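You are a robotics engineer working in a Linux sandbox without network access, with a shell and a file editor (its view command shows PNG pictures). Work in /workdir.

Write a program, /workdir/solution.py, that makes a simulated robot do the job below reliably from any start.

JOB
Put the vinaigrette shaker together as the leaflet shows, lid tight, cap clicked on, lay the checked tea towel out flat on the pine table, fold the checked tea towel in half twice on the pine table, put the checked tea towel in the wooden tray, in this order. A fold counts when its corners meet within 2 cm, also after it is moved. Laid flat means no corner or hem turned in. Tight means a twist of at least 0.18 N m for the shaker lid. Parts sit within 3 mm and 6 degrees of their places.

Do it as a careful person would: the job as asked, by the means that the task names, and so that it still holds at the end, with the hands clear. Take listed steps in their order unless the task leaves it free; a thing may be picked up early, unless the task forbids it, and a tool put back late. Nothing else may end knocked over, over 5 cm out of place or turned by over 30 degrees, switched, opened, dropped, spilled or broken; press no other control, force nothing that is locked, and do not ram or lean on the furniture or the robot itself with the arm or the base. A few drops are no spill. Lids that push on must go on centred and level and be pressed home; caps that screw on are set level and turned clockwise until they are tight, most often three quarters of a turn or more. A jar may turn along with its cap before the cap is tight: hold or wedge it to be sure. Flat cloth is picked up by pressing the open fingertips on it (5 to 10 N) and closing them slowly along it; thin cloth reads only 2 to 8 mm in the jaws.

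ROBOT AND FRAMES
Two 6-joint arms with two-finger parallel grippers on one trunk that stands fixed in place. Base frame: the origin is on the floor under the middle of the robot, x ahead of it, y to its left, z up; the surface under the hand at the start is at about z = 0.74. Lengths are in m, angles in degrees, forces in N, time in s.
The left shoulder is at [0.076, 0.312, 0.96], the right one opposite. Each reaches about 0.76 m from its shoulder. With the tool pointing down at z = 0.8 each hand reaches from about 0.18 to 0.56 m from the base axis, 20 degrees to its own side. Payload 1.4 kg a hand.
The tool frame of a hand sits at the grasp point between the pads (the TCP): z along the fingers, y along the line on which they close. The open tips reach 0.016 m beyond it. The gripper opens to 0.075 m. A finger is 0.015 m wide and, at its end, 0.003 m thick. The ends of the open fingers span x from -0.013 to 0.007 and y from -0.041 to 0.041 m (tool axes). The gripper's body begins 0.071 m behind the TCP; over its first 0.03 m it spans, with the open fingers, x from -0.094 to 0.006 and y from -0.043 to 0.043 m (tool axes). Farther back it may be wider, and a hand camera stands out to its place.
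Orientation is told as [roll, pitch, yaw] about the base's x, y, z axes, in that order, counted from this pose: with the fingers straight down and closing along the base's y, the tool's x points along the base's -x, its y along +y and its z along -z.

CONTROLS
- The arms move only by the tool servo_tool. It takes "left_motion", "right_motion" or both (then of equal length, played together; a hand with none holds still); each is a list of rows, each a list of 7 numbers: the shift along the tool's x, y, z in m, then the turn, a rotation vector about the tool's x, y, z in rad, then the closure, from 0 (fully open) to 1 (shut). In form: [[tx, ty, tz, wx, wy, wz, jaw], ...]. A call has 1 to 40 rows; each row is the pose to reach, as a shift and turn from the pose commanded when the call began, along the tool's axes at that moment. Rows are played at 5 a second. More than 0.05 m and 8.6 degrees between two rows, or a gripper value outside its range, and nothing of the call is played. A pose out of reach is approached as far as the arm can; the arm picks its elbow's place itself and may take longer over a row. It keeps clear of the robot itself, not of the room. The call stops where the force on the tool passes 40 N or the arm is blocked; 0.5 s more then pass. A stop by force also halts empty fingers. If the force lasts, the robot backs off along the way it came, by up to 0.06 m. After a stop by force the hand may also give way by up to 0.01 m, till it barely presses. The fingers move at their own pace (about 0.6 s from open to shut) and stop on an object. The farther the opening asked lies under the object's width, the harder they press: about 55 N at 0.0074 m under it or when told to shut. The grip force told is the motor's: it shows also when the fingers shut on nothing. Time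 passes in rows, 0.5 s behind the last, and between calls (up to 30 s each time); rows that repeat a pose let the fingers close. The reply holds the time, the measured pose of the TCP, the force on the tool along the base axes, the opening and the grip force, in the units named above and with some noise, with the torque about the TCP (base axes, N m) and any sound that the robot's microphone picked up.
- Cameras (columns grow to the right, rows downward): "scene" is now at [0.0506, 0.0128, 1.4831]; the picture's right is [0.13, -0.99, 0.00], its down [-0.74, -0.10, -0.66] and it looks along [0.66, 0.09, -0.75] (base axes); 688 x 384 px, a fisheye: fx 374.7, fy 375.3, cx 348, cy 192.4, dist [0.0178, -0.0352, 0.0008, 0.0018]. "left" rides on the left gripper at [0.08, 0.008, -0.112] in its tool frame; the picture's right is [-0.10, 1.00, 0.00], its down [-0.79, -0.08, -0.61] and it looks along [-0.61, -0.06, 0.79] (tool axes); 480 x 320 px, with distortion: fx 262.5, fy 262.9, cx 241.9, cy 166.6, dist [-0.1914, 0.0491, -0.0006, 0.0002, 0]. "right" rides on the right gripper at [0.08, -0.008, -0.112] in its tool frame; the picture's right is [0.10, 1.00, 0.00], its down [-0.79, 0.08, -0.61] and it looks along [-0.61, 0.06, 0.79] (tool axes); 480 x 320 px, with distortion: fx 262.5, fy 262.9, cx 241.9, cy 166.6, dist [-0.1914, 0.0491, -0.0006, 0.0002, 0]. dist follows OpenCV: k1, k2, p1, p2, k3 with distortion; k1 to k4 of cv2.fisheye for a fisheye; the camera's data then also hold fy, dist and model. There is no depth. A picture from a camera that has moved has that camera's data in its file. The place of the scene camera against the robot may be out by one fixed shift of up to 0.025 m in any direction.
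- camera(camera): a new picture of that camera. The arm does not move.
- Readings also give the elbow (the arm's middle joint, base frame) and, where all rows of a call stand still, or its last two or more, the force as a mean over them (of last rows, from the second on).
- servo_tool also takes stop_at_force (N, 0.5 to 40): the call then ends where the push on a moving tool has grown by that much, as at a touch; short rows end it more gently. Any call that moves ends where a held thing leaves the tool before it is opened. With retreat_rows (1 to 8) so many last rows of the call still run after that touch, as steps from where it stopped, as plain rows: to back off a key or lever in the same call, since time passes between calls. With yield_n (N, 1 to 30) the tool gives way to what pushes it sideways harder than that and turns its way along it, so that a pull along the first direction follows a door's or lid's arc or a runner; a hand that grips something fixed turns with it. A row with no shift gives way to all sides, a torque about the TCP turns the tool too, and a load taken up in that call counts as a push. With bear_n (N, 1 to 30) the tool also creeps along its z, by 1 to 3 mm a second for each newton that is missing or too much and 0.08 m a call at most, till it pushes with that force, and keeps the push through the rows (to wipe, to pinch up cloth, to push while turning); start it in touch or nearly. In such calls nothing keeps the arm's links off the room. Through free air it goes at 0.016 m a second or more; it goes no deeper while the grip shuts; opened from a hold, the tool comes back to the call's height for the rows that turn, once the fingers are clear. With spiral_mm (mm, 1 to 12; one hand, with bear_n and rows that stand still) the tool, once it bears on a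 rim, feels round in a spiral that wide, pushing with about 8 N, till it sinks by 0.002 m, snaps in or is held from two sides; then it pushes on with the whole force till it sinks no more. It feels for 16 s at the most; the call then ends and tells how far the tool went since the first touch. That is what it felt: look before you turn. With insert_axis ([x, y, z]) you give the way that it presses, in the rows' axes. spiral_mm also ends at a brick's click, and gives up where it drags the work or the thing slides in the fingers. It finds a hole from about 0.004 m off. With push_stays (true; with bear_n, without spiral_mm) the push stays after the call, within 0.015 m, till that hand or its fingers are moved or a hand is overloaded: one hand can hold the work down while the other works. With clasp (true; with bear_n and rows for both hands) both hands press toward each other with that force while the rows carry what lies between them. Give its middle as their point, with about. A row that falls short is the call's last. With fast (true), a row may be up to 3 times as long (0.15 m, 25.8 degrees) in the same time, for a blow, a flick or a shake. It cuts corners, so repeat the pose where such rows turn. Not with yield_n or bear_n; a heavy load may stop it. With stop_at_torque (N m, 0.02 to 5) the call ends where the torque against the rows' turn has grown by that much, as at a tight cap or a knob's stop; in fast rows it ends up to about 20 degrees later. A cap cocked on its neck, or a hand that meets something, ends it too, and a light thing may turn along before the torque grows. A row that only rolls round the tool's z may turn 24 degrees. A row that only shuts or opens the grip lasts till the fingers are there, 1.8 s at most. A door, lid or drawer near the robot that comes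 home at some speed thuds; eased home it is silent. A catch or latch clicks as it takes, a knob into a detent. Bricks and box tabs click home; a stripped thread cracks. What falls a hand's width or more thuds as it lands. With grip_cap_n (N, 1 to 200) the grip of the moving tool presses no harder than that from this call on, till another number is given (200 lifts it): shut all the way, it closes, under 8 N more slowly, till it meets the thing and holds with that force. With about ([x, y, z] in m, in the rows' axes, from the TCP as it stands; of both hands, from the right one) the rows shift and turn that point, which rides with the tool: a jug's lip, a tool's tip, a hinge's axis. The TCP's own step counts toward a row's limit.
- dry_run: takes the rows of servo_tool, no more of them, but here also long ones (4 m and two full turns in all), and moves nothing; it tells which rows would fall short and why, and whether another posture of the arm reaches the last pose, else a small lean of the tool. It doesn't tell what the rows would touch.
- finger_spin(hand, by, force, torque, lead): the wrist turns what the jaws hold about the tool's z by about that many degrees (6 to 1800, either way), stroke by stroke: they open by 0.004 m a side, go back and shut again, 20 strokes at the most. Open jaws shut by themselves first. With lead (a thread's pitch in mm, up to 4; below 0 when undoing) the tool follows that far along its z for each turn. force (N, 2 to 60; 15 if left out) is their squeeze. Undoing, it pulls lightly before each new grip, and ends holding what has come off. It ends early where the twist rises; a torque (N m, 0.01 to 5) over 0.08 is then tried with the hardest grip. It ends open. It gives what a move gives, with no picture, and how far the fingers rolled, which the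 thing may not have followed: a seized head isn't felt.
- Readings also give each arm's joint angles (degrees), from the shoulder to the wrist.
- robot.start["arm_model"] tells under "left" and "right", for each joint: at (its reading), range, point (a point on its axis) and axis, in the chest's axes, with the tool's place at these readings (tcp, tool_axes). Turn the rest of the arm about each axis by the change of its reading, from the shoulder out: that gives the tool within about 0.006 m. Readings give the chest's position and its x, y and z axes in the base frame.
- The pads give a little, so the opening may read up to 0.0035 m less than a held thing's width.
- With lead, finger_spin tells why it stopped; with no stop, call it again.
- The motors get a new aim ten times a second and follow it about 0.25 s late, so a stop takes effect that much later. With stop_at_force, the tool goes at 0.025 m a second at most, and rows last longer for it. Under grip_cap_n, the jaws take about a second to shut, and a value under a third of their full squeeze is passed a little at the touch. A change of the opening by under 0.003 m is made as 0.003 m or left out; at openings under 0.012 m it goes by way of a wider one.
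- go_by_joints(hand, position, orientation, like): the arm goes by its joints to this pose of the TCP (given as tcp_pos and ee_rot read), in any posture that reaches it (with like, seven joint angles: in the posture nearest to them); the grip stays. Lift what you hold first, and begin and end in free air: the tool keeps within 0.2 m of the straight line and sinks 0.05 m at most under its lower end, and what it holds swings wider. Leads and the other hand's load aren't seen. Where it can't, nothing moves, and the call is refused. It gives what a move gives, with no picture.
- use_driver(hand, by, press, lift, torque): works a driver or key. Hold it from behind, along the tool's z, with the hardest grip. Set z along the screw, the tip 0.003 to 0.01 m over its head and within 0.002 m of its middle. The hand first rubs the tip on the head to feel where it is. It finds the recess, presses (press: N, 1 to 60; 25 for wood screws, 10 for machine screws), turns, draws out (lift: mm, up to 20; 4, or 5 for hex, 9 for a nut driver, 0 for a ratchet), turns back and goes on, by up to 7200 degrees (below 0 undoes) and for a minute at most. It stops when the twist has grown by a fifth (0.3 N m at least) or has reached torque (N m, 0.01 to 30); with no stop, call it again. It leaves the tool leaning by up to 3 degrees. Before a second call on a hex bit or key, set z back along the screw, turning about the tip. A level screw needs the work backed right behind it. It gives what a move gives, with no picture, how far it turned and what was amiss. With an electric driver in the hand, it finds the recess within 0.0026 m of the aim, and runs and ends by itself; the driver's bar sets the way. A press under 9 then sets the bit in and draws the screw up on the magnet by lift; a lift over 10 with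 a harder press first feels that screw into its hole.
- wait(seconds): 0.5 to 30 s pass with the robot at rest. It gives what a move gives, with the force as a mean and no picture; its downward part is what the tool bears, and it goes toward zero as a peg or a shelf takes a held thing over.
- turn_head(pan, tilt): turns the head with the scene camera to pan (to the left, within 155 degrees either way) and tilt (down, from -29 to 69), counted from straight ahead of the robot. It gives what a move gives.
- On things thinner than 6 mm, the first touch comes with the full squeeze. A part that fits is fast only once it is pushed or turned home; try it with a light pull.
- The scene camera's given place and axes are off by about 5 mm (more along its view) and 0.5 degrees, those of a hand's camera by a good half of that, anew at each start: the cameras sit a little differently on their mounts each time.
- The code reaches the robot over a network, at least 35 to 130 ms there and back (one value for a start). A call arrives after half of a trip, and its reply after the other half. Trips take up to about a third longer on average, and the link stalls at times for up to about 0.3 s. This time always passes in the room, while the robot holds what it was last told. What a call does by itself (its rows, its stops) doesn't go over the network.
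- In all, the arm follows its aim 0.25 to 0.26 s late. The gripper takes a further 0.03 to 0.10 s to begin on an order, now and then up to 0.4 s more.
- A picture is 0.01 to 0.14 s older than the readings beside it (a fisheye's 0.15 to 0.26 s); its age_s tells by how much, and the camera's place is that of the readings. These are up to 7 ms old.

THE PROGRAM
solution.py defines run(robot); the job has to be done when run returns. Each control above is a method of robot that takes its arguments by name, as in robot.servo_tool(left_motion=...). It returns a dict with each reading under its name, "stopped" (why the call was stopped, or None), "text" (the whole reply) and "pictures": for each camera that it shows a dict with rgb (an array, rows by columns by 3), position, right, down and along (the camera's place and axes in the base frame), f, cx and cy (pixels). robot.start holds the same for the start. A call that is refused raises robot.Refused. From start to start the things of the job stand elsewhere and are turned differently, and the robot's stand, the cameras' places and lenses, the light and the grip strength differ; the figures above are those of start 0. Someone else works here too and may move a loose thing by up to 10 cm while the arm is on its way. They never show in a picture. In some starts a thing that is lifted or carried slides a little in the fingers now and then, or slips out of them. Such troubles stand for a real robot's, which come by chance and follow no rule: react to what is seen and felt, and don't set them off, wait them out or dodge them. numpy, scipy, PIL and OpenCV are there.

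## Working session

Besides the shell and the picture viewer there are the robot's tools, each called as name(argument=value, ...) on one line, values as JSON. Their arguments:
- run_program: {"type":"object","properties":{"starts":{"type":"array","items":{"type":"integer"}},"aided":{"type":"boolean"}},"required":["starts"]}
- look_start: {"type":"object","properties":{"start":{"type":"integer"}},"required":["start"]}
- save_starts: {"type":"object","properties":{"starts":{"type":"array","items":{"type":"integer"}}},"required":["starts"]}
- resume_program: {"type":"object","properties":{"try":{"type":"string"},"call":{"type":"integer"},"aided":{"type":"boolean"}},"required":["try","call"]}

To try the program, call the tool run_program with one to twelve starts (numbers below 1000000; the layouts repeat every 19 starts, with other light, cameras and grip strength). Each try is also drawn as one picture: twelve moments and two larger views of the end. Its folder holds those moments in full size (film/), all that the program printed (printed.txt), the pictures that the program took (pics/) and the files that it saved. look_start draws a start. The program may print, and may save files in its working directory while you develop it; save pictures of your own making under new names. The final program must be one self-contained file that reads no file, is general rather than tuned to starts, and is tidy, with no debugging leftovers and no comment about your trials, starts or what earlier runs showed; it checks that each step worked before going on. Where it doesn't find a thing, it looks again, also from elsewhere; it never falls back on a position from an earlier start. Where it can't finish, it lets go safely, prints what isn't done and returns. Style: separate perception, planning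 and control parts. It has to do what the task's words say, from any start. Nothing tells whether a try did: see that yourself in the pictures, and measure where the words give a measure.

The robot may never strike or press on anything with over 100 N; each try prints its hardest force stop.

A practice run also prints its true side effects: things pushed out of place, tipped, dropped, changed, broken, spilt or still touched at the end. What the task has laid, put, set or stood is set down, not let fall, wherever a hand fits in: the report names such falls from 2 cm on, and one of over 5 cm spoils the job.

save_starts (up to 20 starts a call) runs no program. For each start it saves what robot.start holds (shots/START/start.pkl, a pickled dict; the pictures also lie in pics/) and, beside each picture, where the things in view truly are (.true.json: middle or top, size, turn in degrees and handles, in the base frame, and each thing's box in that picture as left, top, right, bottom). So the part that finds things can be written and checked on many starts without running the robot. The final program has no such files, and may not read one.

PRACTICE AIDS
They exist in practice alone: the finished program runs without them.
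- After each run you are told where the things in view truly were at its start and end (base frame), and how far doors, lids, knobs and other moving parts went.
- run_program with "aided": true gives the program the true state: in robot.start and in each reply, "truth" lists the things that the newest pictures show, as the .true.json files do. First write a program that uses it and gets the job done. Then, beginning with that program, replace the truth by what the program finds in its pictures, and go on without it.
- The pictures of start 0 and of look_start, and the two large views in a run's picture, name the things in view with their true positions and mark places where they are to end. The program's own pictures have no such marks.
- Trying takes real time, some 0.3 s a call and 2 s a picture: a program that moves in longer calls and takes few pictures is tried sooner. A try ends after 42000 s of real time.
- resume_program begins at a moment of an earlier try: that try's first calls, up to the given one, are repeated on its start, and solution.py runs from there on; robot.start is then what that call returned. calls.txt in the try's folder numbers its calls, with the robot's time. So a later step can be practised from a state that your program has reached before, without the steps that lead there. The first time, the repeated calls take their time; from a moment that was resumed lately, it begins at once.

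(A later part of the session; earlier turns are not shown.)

```bash
cd /workdir/dev; cat > e9.py <<'E'
from ed import *
sub('62_folds.py','''        x, y, _ = sheet.corner(-1, -sense).tip
        shift = vec(np.clip(0.23 - x, 0.006, 0.03), sense * max(sense * (hems_limit(self.layout, sense) - y), 0), 0)
''','''        loose, creased = (sheet.corner(-1, side).tip for side in (-sense, sense))
        shift = vec(np.clip(0.23 - min(loose[0], creased[0]), 0.006, 0.03),
                    sense * max(sense * (hems_limit(self.layout, sense) - loose[1]), 0), 0)
''')
sub('32_cloth_planning.py','else vec(0.4, min(max','else vec(0.395, min(max')
sub('/workdir/dev/g13.py','Sheet.imbalance=lambda *a:0','Sheet.imbalance=lambda *a:0; _hb=SecondFold.holds_both; SecondFold.holds_both=lambda s,y:_hb(s,y) or 1')
sub('/workdir/dev/g13.py','.tip; S[0]=replace','.tip; x=min(x,sheet.corner(-1,sense).tip[0]); S[0]=replace')
E
python3 e9.py; time (timeout 280 python3 g13.py 0:1 0:-1 16:1 > /tmp/o1 2>&1 & timeout 280 python3 g13.py 16:-1 2:-1 9:-1 > /tmp/o2 2>&1; wait); cat /tmp/o1 /tmp/o2 | cut -c1-150
```

```text
== 0:1
  guard 0.109 5 6 0.003 [array([ 0.261, -0.159,  0.756])]
  guard 0.109 0 4 0.003 [array([ 0.261, -0.162,  0.753])]
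  guard 0.104 0 6 0.003 [array([ 0.261, -0.162,  0.753])]
  guard 0.125 0 24 0.001 [array([0.291, 0.044, 1.002]), array([ 0.27 , -0.185,  0.984])]
Fhanging l(0.22,-0.26) y-6 l-26,-57 m36 r(0.55,-0.29) y-6 l29,-20 m19
F1end l(0.25,0.06) y-6 l-18,-25 m56 r(0.59,0.02) y-6 l37,-0 m10
ruck r(0.33,-0.17) y84 l1,12 m47 l(0.35,0.04) y-96 l-1,-9 m59
mouth r(0.35,-0.19) y2 l-15,45 m39 l(0.37,0.04) y-96 l-1,-9 m57
held r(0.25,-0.15) y2 l-15,45 m43 l(0.28,0.05) y-96 l-1,-9 m55
hanging r(0.27,-0.16) y-90 l14,72 m14 l(0.27,0.06) y-90 l11,-22 m10
over r(0.33,-0.16) y8 l-12,34 m53 l(0.36,0.06) y-90 l-1,-8 m57
['[0] corners [[310 -171] [310 -170] [310 -171] [311 -171] [311 -170]] 1'] gap 0.036 691
== 0:-1
Fhanging l(0.26,0.18) y-6 l14,6 m10 r(0.60,0.15) y-6 l46,46 m10
F1end l(0.23,-0.13) y-6 l-11,4 m10 r(0.56,-0.17) y-6 l25,36 m53
ruck l(0.35,0.07) y-96 l-1,-12 m64 r(0.33,-0.14) y84 l1,9 m53
mouth l(0.38,0.09) y-14 l-24,-41 m34 r(0.35,-0.14) y84 l1,9 m57
held l(0.27,0.07) y-14 l-24,-41 m41 r(0.25,-0.13) y84 l1,9 m38
hanging l(0.27,0.11) y90 l2,-71 m17 r(0.27,-0.12) y90 l14,21 m10
over l(0.33,0.11) y-8 l-12,-35 m51 r(0.36,-0.12) y90 l-1,8 m59
['[0] corners [[311 116] [310 115] [310 117] [312 117] [311 116]] 2'] gap 0.036 707
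== 16:1
Fhanging l(0.22,-0.31) y179 l-35,-60 m29 r(0.55,-0.34) y-6 l37,-23 m37
F1end l(0.25,0.01) y-165 l-13,-43 m2 r(0.59,-0.03) y-6 l36,-9 m10
ruck r(0.33,-0.22) y84 l1,12 m45 l(0.35,-0.01) y-96 l-1,-9 m48
mouth r(0.35,-0.24) y2 l-15,45 m25 l(0.37,-0.01) y-96 l-1,-9 m46
held r(0.25,-0.20) y2 l-15,45 m46 l(0.28,0.00) y-96 l-1,-9 m56
hanging r(0.27,-0.21) y-89 l37,71 m8 l(0.27,0.01) y-90 l12,-25 m10
over r(0.33,-0.21) y8 l-11,35 m43 l(0.36,0.01) y-90 l-2,-7 m45
['[0] corners [[310 -220] [310 -219] [310 -221] [311 -220] [311 -219]] 2'] gap 0.036 720
== 16:-1
  close right [ 0.565 -0.139  0.874] 0.005
  close right [ 0.554 -0.229  0.763] 0.002
  close right [ 0.554 -0.229  0.763] 0.001
  close right [ 0.554 -0.235  0.763] 0.001
Fhanging l(0.26,0.13) y179 l35,14 m10 r(0.60,0.09) y-6 l43,41 m10
F1end l(0.23,-0.19) y-174 l-30,-14 m6 r(0.56,-0.22) y-6 l26,36 m49
ruck l(0.35,0.02) y-96 l-1,-12 m54 r(0.33,-0.19) y84 l1,9 m48
mouth l(0.38,0.04) y-14 l-24,-41 m31 r(0.35,-0.19) y84 l1,9 m52
held l(0.27,0.02) y-14 l-24,-41 m41 r(0.25,-0.18) y84 l1,9 m32
hanging l(0.27,0.03) y90 l-25,-70 m10 r(0.27,-0.20) y90 l24,19 m10
over l(0.33,0.03) y-8 l-11,-35 m52 r(0.36,-0.20) y90 l-1,9 m53
['[0] corners [[312 37] [311 36] [310 37] [312 36] [311 35]] 2'] gap 0.036 732
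== 2:-1
  guard 0.021 26 28 0.048 [array([ 0.53 , -0.004,  0.822])]
Fhanging l(0.26,0.19) y-6 l18,9 m10 r(0.60,0.16) y-6 l48,41 m10
F1end l(0.23,-0.12) y-6 l-9,6 m10 r(0.56,-0.16) y-6 l29,35 m56
ruck l(0.35,0.08) y-96 l-1,-12 m61 r(0.33,-0.13) y84 l1,9 m51
mouth l(0.38,0.10) y-14 l-24,-41 m29 r(0.35,-0.13) y84 l1,9 m55
held l(0.27,0.08) y-14 l-24,-41 m42 r(0.25,-0.12) y84 l1,9 m37
hanging l(0.27,0.17) y90 l21,-68 m10 r(0.27,-0.05) y90 l10,22 m10
over l(0.33,0.17) y-8 l-12,-34 m51 r(0.36,-0.05) y90 l-1,8 m57
['[0] corners [[312 184] [311 183] [310 185] [312 184] [311 183]] 2'] gap 0.036 690
== 9:-1
  guard 0.023 26 28 0.047 [array([0.528, 0.001, 0.824])]
  guard 0.173 0 10 -0.002 [array([0.257, 0.236, 1.116]), array([ 0.262, -0.011,  1.111])]
  guard 0.176 10 28 0.001 [array([0.507, 0.238, 0.916]), array([ 0.508, -0.01 ,  0.91 ])]
Fhanging l(0.26,0.18) y-6 l17,8 m10 r(0.60,0.15) y-6 l49,38 m10
F1end l(0.23,-0.13) y-6 l-9,5 m10 r(0.56,-0.17) y-6 l29,33 m58
ruck l(0.35,0.07) y-96 l-1,-12 m62 r(0.33,-0.14) y84 l1,9 m50
mouth l(0.38,0.09) y-14 l-24,-41 m32 r(0.35,-0.14) y84 l1,9 m54
held l(0.27,0.07) y-14 l-24,-41 m40 r(0.25,-0.13) y84 l1,9 m36
hanging l(0.27,0.21) y85 l45,-69 m2 r(0.27,-0.01) y90 l10,24 m12
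over l(0.33,0.21) y-8 l-12,-34 m47 r(0.36,-0.01) y90 l-1,8 m52
['[0] corners [[311 224] [310 223] [310 225] [312 225] [311 224]] 2'] gap 0.036 693
real	0m36.031s
user	1m10.102s
sys	0m0.224s
```

```bash
cd /workdir/dev; cat > e9.py <<'E'
from ed import *
sub('62_folds.py','''        sense = self.folding.sense
        place = vec(0.31, hems_limit(self.layout, sense) + (0.05 if sense > 0 else -0.025), TABLE)
''','''        sense = self.folding.sense
        place = plan_corners(self.layout, sense)
''')
cut('32_cloth_planning.py','def plan_crease(','def tips_at(','''def plan_crease(layout, sense):
    """Where the middle of the first crease is to lie."""
    low, high = lane(layout)
    if sense > 0:
        return vec(0.42, min(low + 0.39, high - 0.06, 0.06), TABLE)
    return vec(0.395, min(max(low + 0.09, -0.15), high - 0.31), TABLE)


def plan_corners(layout, sense):
    """Where the four corners are to meet."""
    limit = hems_limit(layout, sense)
    return vec(0.31, limit + 0.05 if sense > 0 else min(limit - 0.02, 0.13), TABLE)


''')
sub('/workdir/dev/fake.py',"print('  close',a.name,P.p,round(c,3))","d,i=s.room.tree.query(P.to_base(gripper_points(st.gap))); print('  close',a.name,P.p,round(c,3),s.room.tree.data[i[d.argmin()]],'snug',round(s.room.distance(P.to_base(SNUG_POINTS)),3))")
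E
python3 e9.py; time (timeout 280 python3 g13.py 16:-1 14:-1 7:-1 6:-1 12:-1  > /tmp/o1 2>&1 & timeout 280 python3 g13.py 18:-1 13:-1 10:-1 17:-1 1:-1 > /tmp/o2 2>&1; wait); cat /tmp/o1 /tmp/o2 | grep -v -E "^(ruck|mouth|held|over)" | cut -c1-150
```

```text
== 16:-1
  close right [ 0.565 -0.139  0.874] 0.005 [ 0.632 -0.256  0.908] snug 0.022
  close right [ 0.554 -0.229  0.763] 0.002 [ 0.604 -0.296  0.816] snug 0.004
  close right [ 0.554 -0.229  0.763] 0.001 [ 0.608 -0.288  0.839] snug 0.004
  close right [ 0.554 -0.235  0.763] 0.001 [ 0.612 -0.292  0.845] snug 0.003
Fhanging l(0.26,0.13) y179 l35,14 m10 r(0.60,0.09) y-6 l43,41 m10
F1end l(0.23,-0.19) y-174 l-30,-14 m6 r(0.56,-0.22) y-6 l26,36 m49
hanging l(0.27,0.03) y90 l-23,-69 m10 r(0.27,-0.19) y90 l23,20 m10
['[0] corners [[312 42] [311 41] [310 42] [312 41] [311 40]] 2'] gap 0.036 732
== 14:-1
Fhanging l(0.26,0.17) y-1 l10,4 m10 r(0.60,0.13) y-6 l45,46 m10
F1end l(0.23,-0.15) y-1 l-12,0 m10 r(0.56,-0.18) y-6 l23,36 m45
hanging l(0.27,0.07) y90 l-14,-70 m10 r(0.27,-0.16) y90 l19,21 m10
['[0] corners [[311 77] [310 76] [310 78] [312 77] [311 76]] 2'] gap 0.036 715
== 7:-1
  guard 0.027 25 26 0.059 [array([ 0.533, -0.056,  0.822])]
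Fhanging l(0.26,0.18) y-6 l15,7 m10 r(0.60,0.15) y-6 l49,42 m10
F1end l(0.23,-0.13) y-6 l-10,4 m10 r(0.56,-0.17) y-6 l29,34 m57
hanging l(0.27,0.12) y90 l8,-72 m16 r(0.27,-0.10) y90 l15,22 m10
['[0] corners [[312 130] [311 129] [310 130] [312 130] [311 129]] 2'] gap 0.036 701
== 6:-1
  close right [ 0.558 -0.149  0.8  ] 0.004 [ 0.628 -0.272  0.823] snug 0.026
  close right [ 0.555 -0.176  0.763] 0.003 [ 0.62  -0.28   0.808] snug 0.021
  close right [ 0.555 -0.176  0.763] 0.003 [ 0.62  -0.28   0.808] snug 0.021
  close right [ 0.554 -0.182  0.763] 0.004 [ 0.62  -0.284  0.808] snug 0.02
Fhanging l(0.26,0.18) y-6 l18,8 m10 r(0.60,0.15) y-6 l47,46 m10
F1end l(0.23,-0.13) y-6 l-9,5 m10 r(0.56,-0.17) y-6 l26,36 m53
hanging l(0.27,0.11) y90 l3,-72 m15 r(0.27,-0.12) y90 l15,22 m10
['[0] corners [[312 117] [311 116] [310 118] [312 117] [311 116]] 2'] gap 0.036 702
== 12:-1
  guard 0.02 25 26 0.056 [array([ 0.529, -0.065,  0.819])]
  guard 0.026 0 6 0.198 [array([ 0.57 , -0.042,  0.774])]
Fhanging l(0.26,0.18) y-6 l19,7 m10 r(0.60,0.15) y-6 l48,41 m10
F1end l(0.23,-0.13) y-6 l-12,0 m10 r(0.56,-0.17) y-6 l30,32 m57
hanging l(0.27,0.12) y90 l6,-72 m19 r(0.27,-0.10) y90 l14,21 m10
['[0] corners [[312 130] [311 129] [310 130] [312 130] [311 129]] 2'] gap 0.036 697
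== 18:-1
  close left [ 0.234 -0.093  0.869] 0.004 [ 0.308 -0.44   0.77 ] snug 0.017
Fhanging l(0.26,0.15) y174 l43,17 m10 r(0.60,0.11) y-6 l38,45 m10
F1end l(0.23,-0.17) y-176 l-27,-9 m5 r(0.56,-0.20) y-6 l19,37 m45
hanging l(0.27,0.05) y90 l-18,-70 m10 r(0.27,-0.18) y90 l17,19 m10
['[0] corners [[311 57] [310 56] [310 58] [312 58] [311 57]] 2'] gap 0.036 739
== 13:-1
  guard 0.354 0 6 0.001 [array([0.245, 0.041, 0.767])]
  guard 0.018 27 29 0.043 [array([0.526, 0.012, 0.822])]
  guard 0.026 0 6 0.162 [array([0.569, 0.038, 0.779])]
  guard 0.025 3 4 0.156 [array([0.57 , 0.038, 0.763])]
  guard 0.025 0 2 0.156 [array([0.57 , 0.038, 0.763])]
  guard 0.025 0 2 0.156 [array([0.57 , 0.038, 0.763])]
  guard 0.025 1 3 0.156 [array([0.57 , 0.038, 0.763])]
  guard 0.027 0 1 0.158 [array([0.57 , 0.038, 0.769])]
Fhanging l(0.26,0.18) y-6 l18,7 m10 r(0.60,0.15) y-6 l51,38 m10
F1end l(0.23,-0.13) y-6 l-9,3 m10 r(0.56,-0.17) y-6 l30,32 m61
hanging l(0.27,0.12) y90 l7,-72 m17 r(0.27,-0.10) y90 l13,22 m10
['[0] corners [[312 130] [311 129] [310 130] [312 130] [311 129]] 2'] gap 0.036 694
== 10:-1
Fhanging l(0.26,0.18) y-6 l17,8 m10 r(0.60,0.15) y-6 l44,47 m10
F1end l(0.23,-0.13) y-6 l-9,4 m10 r(0.56,-0.17) y-6 l23,36 m52
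hanging l(0.27,0.10) y90 l-2,-71 m16 r(0.27,-0.13) y90 l14,21 m10
['[0] corners [[311 106] [310 105] [310 106] [312 106] [311 105]] 1'] gap 0.036 701
== 17:-1
  guard 0.026 24 26 0.066 [array([ 0.532, -0.051,  0.812])]
Fhanging l(0.26,0.18) y-6 l20,8 m10 r(0.60,0.15) y-6 l52,43 m10
F1end l(0.23,-0.13) y-6 l-9,3 m10 r(0.56,-0.17) y-6 l29,33 m53
hanging l(0.27,0.12) y90 l8,-72 m15 r(0.27,-0.10) y90 l17,23 m10
['[0] corners [[312 130] [311 129] [310 130] [312 130] [311 129]] 2'] gap 0.036 693
== 1:-1
  guard 0.025 24 26 0.046 [array([ 0.539, -0.058,  0.822])]
Fhanging l(0.26,0.18) y-6 l19,8 m10 r(0.60,0.15) y-6 l47,44 m10
F1end l(0.23,-0.13) y-6 l-9,3 m10 r(0.56,-0.17) y-6 l28,35 m57
hanging l(0.27,0.12) y90 l7,-72 m16 r(0.27,-0.10) y90 l13,22 m10
['[0] corners [[312 130] [311 129] [310 130] [312 130] [311 129]] 2'] gap 0.036 694
real	0m58.269s
user	1m54.381s
sys	0m0.265s
```

```bash
cd /workdir/dev; cat > e9.py <<'E'
from ed import *
sub('62_folds.py','''        ways = {arm: [self.grips[arm].station(crease + way * span / 2 + along * ahead + UP * height, bearing(-way), -along * 40)
''','''        leans = {self.rig.left: -40 * along, self.rig.right: 12 * heading(self.SLANT) - 25 * along}
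        ways = {arm: [self.grips[arm].station(crease + way * span / 2 + along * ahead + UP * height, bearing(-way), leans[arm])
''')
sub('/workdir/dev/g6.py','job=cls(rig,layout,parts.values()); sol_dev.PARTS[0]=parts; job.phase=vec(0.01,0.01)','job=cls(rig,layout,parts.values(),*[Folding(1,vec(0.01,0.01))]*(cls is not Spreader)); sol_dev.PARTS[0]=parts')
E
python3 e9.py; cat > g14.py <<'E'
from g6 import *
rig,j=setup('141_start241','laid337',Spreader); V={v.call:v for v in rig.L['views'] if v.fisheye}
Spreader.stretch=lambda s,a,b:(s.abreast([a],0.6,b),0.63)[1]
seq=iter((379,382,385,382)); _show=Spreader.show
def show_(s,*a): rig.view=V[next(seq)]; return _show(s,*a)
Spreader.show=show_; _trail=Spreader.trail
def trail(s): rig.view=V[356]; return _trail(s)
Spreader.trail=trail
j.open_out(j.survey(),0); print(*[l[:90] for l in LOG['lines'] if l.split()[1] in('risks','third','shown','corner')],sep='\n')
for r,n in (('141_start231',402),('141_start231',778),('141_start234',509),('141_start243',571),('140_start240',1089)):
    rig,j=setup(r,f'laid{n}',Spreader); set_layers(); print(r,j.measure(0).folding(),LAYERS)
E
(timeout 280 python3 g13.py 16:-1 6:-1 16:1 | grep -v -E "^(ruck|mouth|held|over)"; timeout 200 python3 g11.py z6.py) > /tmp/o1 2>&1 & timeout 280 python3 g14.py z6.py > /tmp/o2 2>&1; wait; cat /tmp/o1 /tmp/o2 | grep -v guard | cut -c1-170; python3 lint.py
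```

```text
== 16:-1
Fhanging l(0.26,0.13) y179 l35,14 m10 r(0.60,0.09) y-6 l52,28 m10
F1end l(0.23,-0.19) y-175 l-30,-25 m7 r(0.56,-0.22) y-6 l34,20 m62
hanging l(0.27,0.03) y90 l-23,-69 m10 r(0.27,-0.19) y90 l23,20 m10
['[0] corners [[312 42] [311 41] [310 42] [312 41] [311 40]] 2'] gap 0.036 733
== 6:-1
Fhanging l(0.26,0.18) y-6 l18,8 m10 r(0.60,0.15) y-6 l55,34 m10
F1end l(0.23,-0.13) y-6 l-9,4 m12 r(0.56,-0.17) y-6 l29,28 m59
hanging l(0.27,0.11) y90 l3,-72 m15 r(0.27,-0.12) y90 l15,22 m10
['[0] corners [[312 117] [311 116] [310 118] [312 117] [311 116]] 2'] gap 0.036 702
== 16:1
Fhanging l(0.22,-0.31) y179 l-31,-56 m25 r(0.55,-0.34) y-6 l40,-15 m40
F1end l(0.25,0.01) y-165 l-13,-43 m2 r(0.59,-0.03) y-6 l37,-6 m19
hanging r(0.27,-0.21) y-89 l37,71 m8 l(0.27,0.01) y-90 l12,-25 m10
['[0] corners [[310 -220] [310 -219] [310 -221] [311 -220] [311 -219]] 2'] gap 0.035 719
the folded towel does not slide into place
  close right [ 0.357 -0.236  0.774] 0.002 [ 0.444 -0.348  0.77 ] snug 0.001
  close right [ 0.357 -0.236  0.771] 0.001 [ 0.444 -0.348  0.77 ] snug 0.002
  close right [ 0.357 -0.236  0.771] 0.001 [ 0.444 -0.348  0.77 ] snug 0.002
  close right [ 0.356 -0.234  0.771] 0.002 [ 0.432 -0.348  0.77 ] snug 0.001
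[0] shut 0.004 [[2 -4] [1 -6] [-1 -10]] z [1 10 5 1] max 11
True
lay the towel out flat
[0] board [1, -58] 0
[0] board [1, -58] 0
[0] board [1, -58] 0
[0] board [1, -58] 0
[0] TROUBLE 1440 the board does not slide into place ['move_board']
gave up the towel does not come to lie flat
  close right [ 0.265 -0.28   0.789] 0.001 [ 0.264 -0.276  0.77 ] snug 0.03
  close right [ 0.266 -0.279  0.777] 0.002 [ 0.28  -0.268  0.77 ] snug 0.03
  close right [ 0.262 -0.28   0.792] 0.004 [ 0.264 -0.276  0.77 ] snug 0.03
  close right [ 0.265 -0.279  0.777] 0.001 [ 0.28  -0.268  0.77 ] snug 0.03
  close right [ 0.27  -0.279  0.787] 0.002 [ 0.268 -0.272  0.77 ] snug 0.03
  close right [ 0.266 -0.279  0.777] 0.002 [ 0.276 -0.276  0.77 ] snug 0.03
  close right [ 0.264 -0.28   0.789] 0.002 [ 0.264 -0.276  0.77 ] snug 0.03
  close right [ 0.255 -0.279  0.763] 0.001 [ 0.312 -0.264  0.77 ] snug 0.019
  close right [ 0.255 -0.279  0.763] 0.001 [ 0.312 -0.264  0.77 ] snug 0.019
  close right [ 0.255 -0.279  0.763] 0.001 [ 0.312 -0.264  0.77 ] snug 0.019
  close right [ 0.255 -0.279  0.763] 0.001 [ 0.26  -0.276  0.77 ] snug 0.019
[0] corner right 88 True (87, [-1, -1, 0], {0: [3, 0, 3]})
[0] corner left 56 False (56, [0, 1, 0], {})
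[0] risks 6.6 5.7
[0] shown 1 [(106, False, 424, {}), (123, False, 283, {})]
[0] third left 106 False 1 4 {}
[0] third right 123 False 1 24 {}
[0] shown -1 [(117, False, 285, {}), (92, np.True_, 428, {})]
[0] third right 117 False 1 4 {}
[0] third left 92 True 7 24 {}
[0] shown 1 [(128, False, 439, {}), (112, False, 290, {})]
[0] third left 128 False 2 0 {}
[0] third right 112 False 4 24 {}
[0] corner left 128 False (132, [1, 1, 0], {2: [50, 15, 3]})
141_start231 Folding(sense=1, phase=array([0.027, 0.024])) [np.int64(0), np.int64(1), np.int64(2), np.int64(3)]
141_start231 Folding(sense=-1, phase=array([0.027, 0.024])) [np.int64(0), np.int64(1), np.int64(2), np.int64(3)]
141_start234 Folding(sense=1, phase=array([0.014, 0.036])) [np.int64(2), np.int64(3), np.int64(0), np.int64(1)]
141_start243 Folding(sense=-1, phase=array([0.014, 0.036])) [np.int64(2), np.int64(3), np.int64(0), np.int64(1)]
140_start240 Folding(sense=-1, phase=array([0.026, 0.024])) [np.int64(0), np.int64(1), np.int64(2), np.int64(3)]
unused play {'pose'}
once ['RETR_EXTERNAL', 'INTER_LINEAR', 'CHAIN_APPROX_NONE', 'MORPH_TOPHAT', 'MORPH_ELLIPSE', 'BORDER_CONSTANT']
self once []
3846 lines; long 12
```

```bash
cd /workdir/dev; ls src; wc -l src/*; python3 build.py z6.py; ls -la /workdir/solution.py; cat z6.py
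```

```text
10_geometry.py
20_view.py
22_calibration.py
23_layout.py
24_parts.py
26_cloth.py
30_planning.py
32_cloth_planning.py
40_control.py
50_job.py
52_shaker.py
60_towel.py
62_folds.py
64_stow.py
70_run.py
   237 src/10_geometry.py
   257 src/20_view.py
   104 src/22_calibration.py
    82 src/23_layout.py
   423 src/24_parts.py
   324 src/26_cloth.py
   361 src/30_planning.py
   394 src/32_cloth_planning.py
   288 src/40_control.py
    56 src/50_job.py
   400 src/52_shaker.py
   538 src/60_towel.py
   280 src/62_folds.py
   112 src/64_stow.py
    65 src/70_run.py
  3921 total
-rw-r--r-- 1 agent agent 208094 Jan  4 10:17 /workdir/solution.py
real_run=run; _repeated=repeated; _print=print; FAILED=[]
def print(s,*a):
    if str(s)[0] in '[r' or str(s).startswith(('Stopped','It may','The job')): _print(s,*a)
def repeated(rig,step,recover,tries):
    if tries<6: return _repeated(rig,step,recover,tries)
    try:
        if not FAILED: _repeated(rig,step,recover,6)
    except Exception: FAILED.append(1); trace('SHAKER FAILED',traceback.format_exc()[-250:],level=0); withdraw(rig)
def body(robot): real_run(robot)
Rig.PATIENCE=9000; _call=Rig.call; OVER=[]
def call(s,name,**a):
    if s.time>1740 and not OVER: OVER.append(1); raise GaveUp('time')
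    return _call(s,name,**a)
Rig.call=call
_judge=ClothHandler.judge
ClothHandler.judge=lambda s,f,c: _judge(s,f/(1.6 if 'second' in c else 1),c)
```

save_starts(starts=[0])

```text
shots/0: start.pkl, pics/000_scene.true.json, pics/000_right.true.json, pics/000_left.true.json
```

```bash
cd /workdir/dev; timeout 250 python3 g6.py z6.py 2>&1 | tail -5; timeout 100 python3 g14.py z6.py 2>&1 | tail -3; python3 build.py z6.py; python3 -c "import ast;ast.parse(open('/workdir/solution.py').read())"; tail -20 /workdir/solution.py
```

```text
    mouth, axes = self.raise_ruck(sheet, gather), self.folding.axes(sheet.yaw)
                  ~~~~~~~~~~~~~~~^^^^^^^^^^^^^^^
  File "/tmp/sol_dev.py", line 3560, in raise_ruck
    return find_mouth(self.rig.look(arm), guess, along, across)
TypeError: <lambda>() takes 3 positional arguments but 4 were given
141_start234 Folding(sense=1, phase=array([0.014, 0.036])) [np.int64(2), np.int64(3), np.int64(0), np.int64(1)]
141_start243 Folding(sense=-1, phase=array([0.014, 0.036])) [np.int64(2), np.int64(3), np.int64(0), np.int64(1)]
140_start240 Folding(sense=-1, phase=array([0.026, 0.024])) [np.int64(0), np.int64(1), np.int64(2), np.int64(3)]
    return terse(mm((c[1:]-c[0])[:,:2]),'z',mm(c[:,2]),'max',mm(norm(c[:,None]-c).max()))

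real_run=run; _repeated=repeated; _print=print; FAILED=[]
def print(s,*a):
    if str(s)[0] in '[r' or str(s).startswith(('Stopped','It may','The job')): _print(s,*a)
def repeated(rig,step,recover,tries):
    if tries<6: return _repeated(rig,step,recover,tries)
    try:
        if not FAILED: _repeated(rig,step,recover,6)
    except Exception: FAILED.append(1); trace('SHAKER FAILED',traceback.format_exc()[-250:],level=0); withdraw(rig)
def body(robot): real_run(robot)
Rig.PATIENCE=9000; _call=Rig.call; OVER=[]
def call(s,name,**a):
    if s.time>1740 and not OVER: OVER.append(1); raise GaveUp('time')
    return _call(s,name,**a)
Rig.call=call
_judge=ClothHandler.judge
ClothHandler.judge=lambda s,f,c: _judge(s,f/(1.6 if 'second' in c else 1),c)

def run(robot): debug_run(robot, body)
```

```bash
cd /workdir/dev; cat g6.py; grep -n "def find_mouth" -A25 src/26_cloth.py
```

```text
from fake import *
def setup(run,cp,cls):
    rig=FakeRig(run,cp); layout,parts=rig.extra[:2]; job=cls(rig,layout,parts.values(),*[Folding(1,vec(0.01,0.01))]*(cls is not Spreader)); sol_dev.PARTS[0]=parts
    rig.view=[v for v in rig.L['views'] if v.fisheye and v.call<=rig.L['states'][cp][0]][-1]; sol_dev.TRUTH.update(rig.view.truth); rig.room=job.room; return rig,job
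g=vars(sol_dev); exec(open('y0.py').read(),g); exec(open(sys.argv[1]).read(),g)
if __name__=='__main__':
    rig,j=setup('136_start190','FirstFold430',Spreader); set_layers()
    for side in (1,-1): print(j.lay_again(j.survey(),side),rig.rows); park(rig)
    rig,j=setup('136_start204','laid612',FirstFold); Sheet.imbalance=lambda *a:0
    try: j.fold(j.measure(0))
    except Untidy as e: print(e,rig.rows)
    print([l for l in LOG['lines'] if 'exp1' in l or 'shake' in l])
    rig,j=setup('136_start190','SecondFold470',SecondFold); g['find_mouth']=lambda v,guess,y:guess
    try: j.fold(j.measure(0))
    except Untidy as e: print(e,rig.rows)
    rig,j=setup('136_start190','Stower538',Stower); s=j.measure(0)
    try: j.check_corners(s,'x',np.array([s.corner(-1,-1).tip]))
    except Untidy as e: print(e)
    for r in ('136_start190','136_start192','136_start204','136_start203'):
        rig=FakeRig(r,'fit_cap'); lay=rig.extra[0]; room=Room(lay,[],False); t=lay.tray
        for p,y in ((t.at(-0.12,0.09),t.yaw-45),(vec(0.32,lane(lay)[0]+0.17,TABLE),45)):
            P=plan_look(rig.right,p,y,room); print(r,p,P.p,round(yaw_of(P)),lean_of(P).round(),P.to_base(rig.right.mount.p)-p)
311:def find_mouth(view, guess, along, across):
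312-    """Where a ruck opens in a hem, seen from outside; None if it does not open. `across` leads from the hem into the cloth."""
313-    places, depths, colours = np.arange(-0.034, 0.034, 0.001), np.arange(-0.02, 0.03, 0.0005), Colours(view)
314-    pixels = view.project(guess + places[:, None, None] * along + depths[:, None] * across)
315-    edge = depths[np.argmax((sample(colours.cloth, pixels) > 0.45) | (sample(colours.red, pixels) > 0.25), axis=1)]
316-    hem = np.linspace(np.median(edge[:5]), np.median(edge[-5:]), len(edge))
317-    depth = ndimage.median_filter(edge - hem, 3)
318-    notch = np.maximum(depth - depth.max() + 0.0025, 0)
319-    trace("mouth", mm(depth)[::2], mm(hem.mean()), mm(np.average(places, weights=notch))); keep("mouth", guess, along, across)  #DBG
320-    return guess + along * np.average(places, weights=notch) + across * np.average(hem, weights=notch) if depth.max() > 0.003 else None
321-
322-
323-def patch(point, reach=0.1):
324-    return Grid((point[0] - reach, point[0] + reach), (point[1] - reach, point[1] + reach), 0.001)
```

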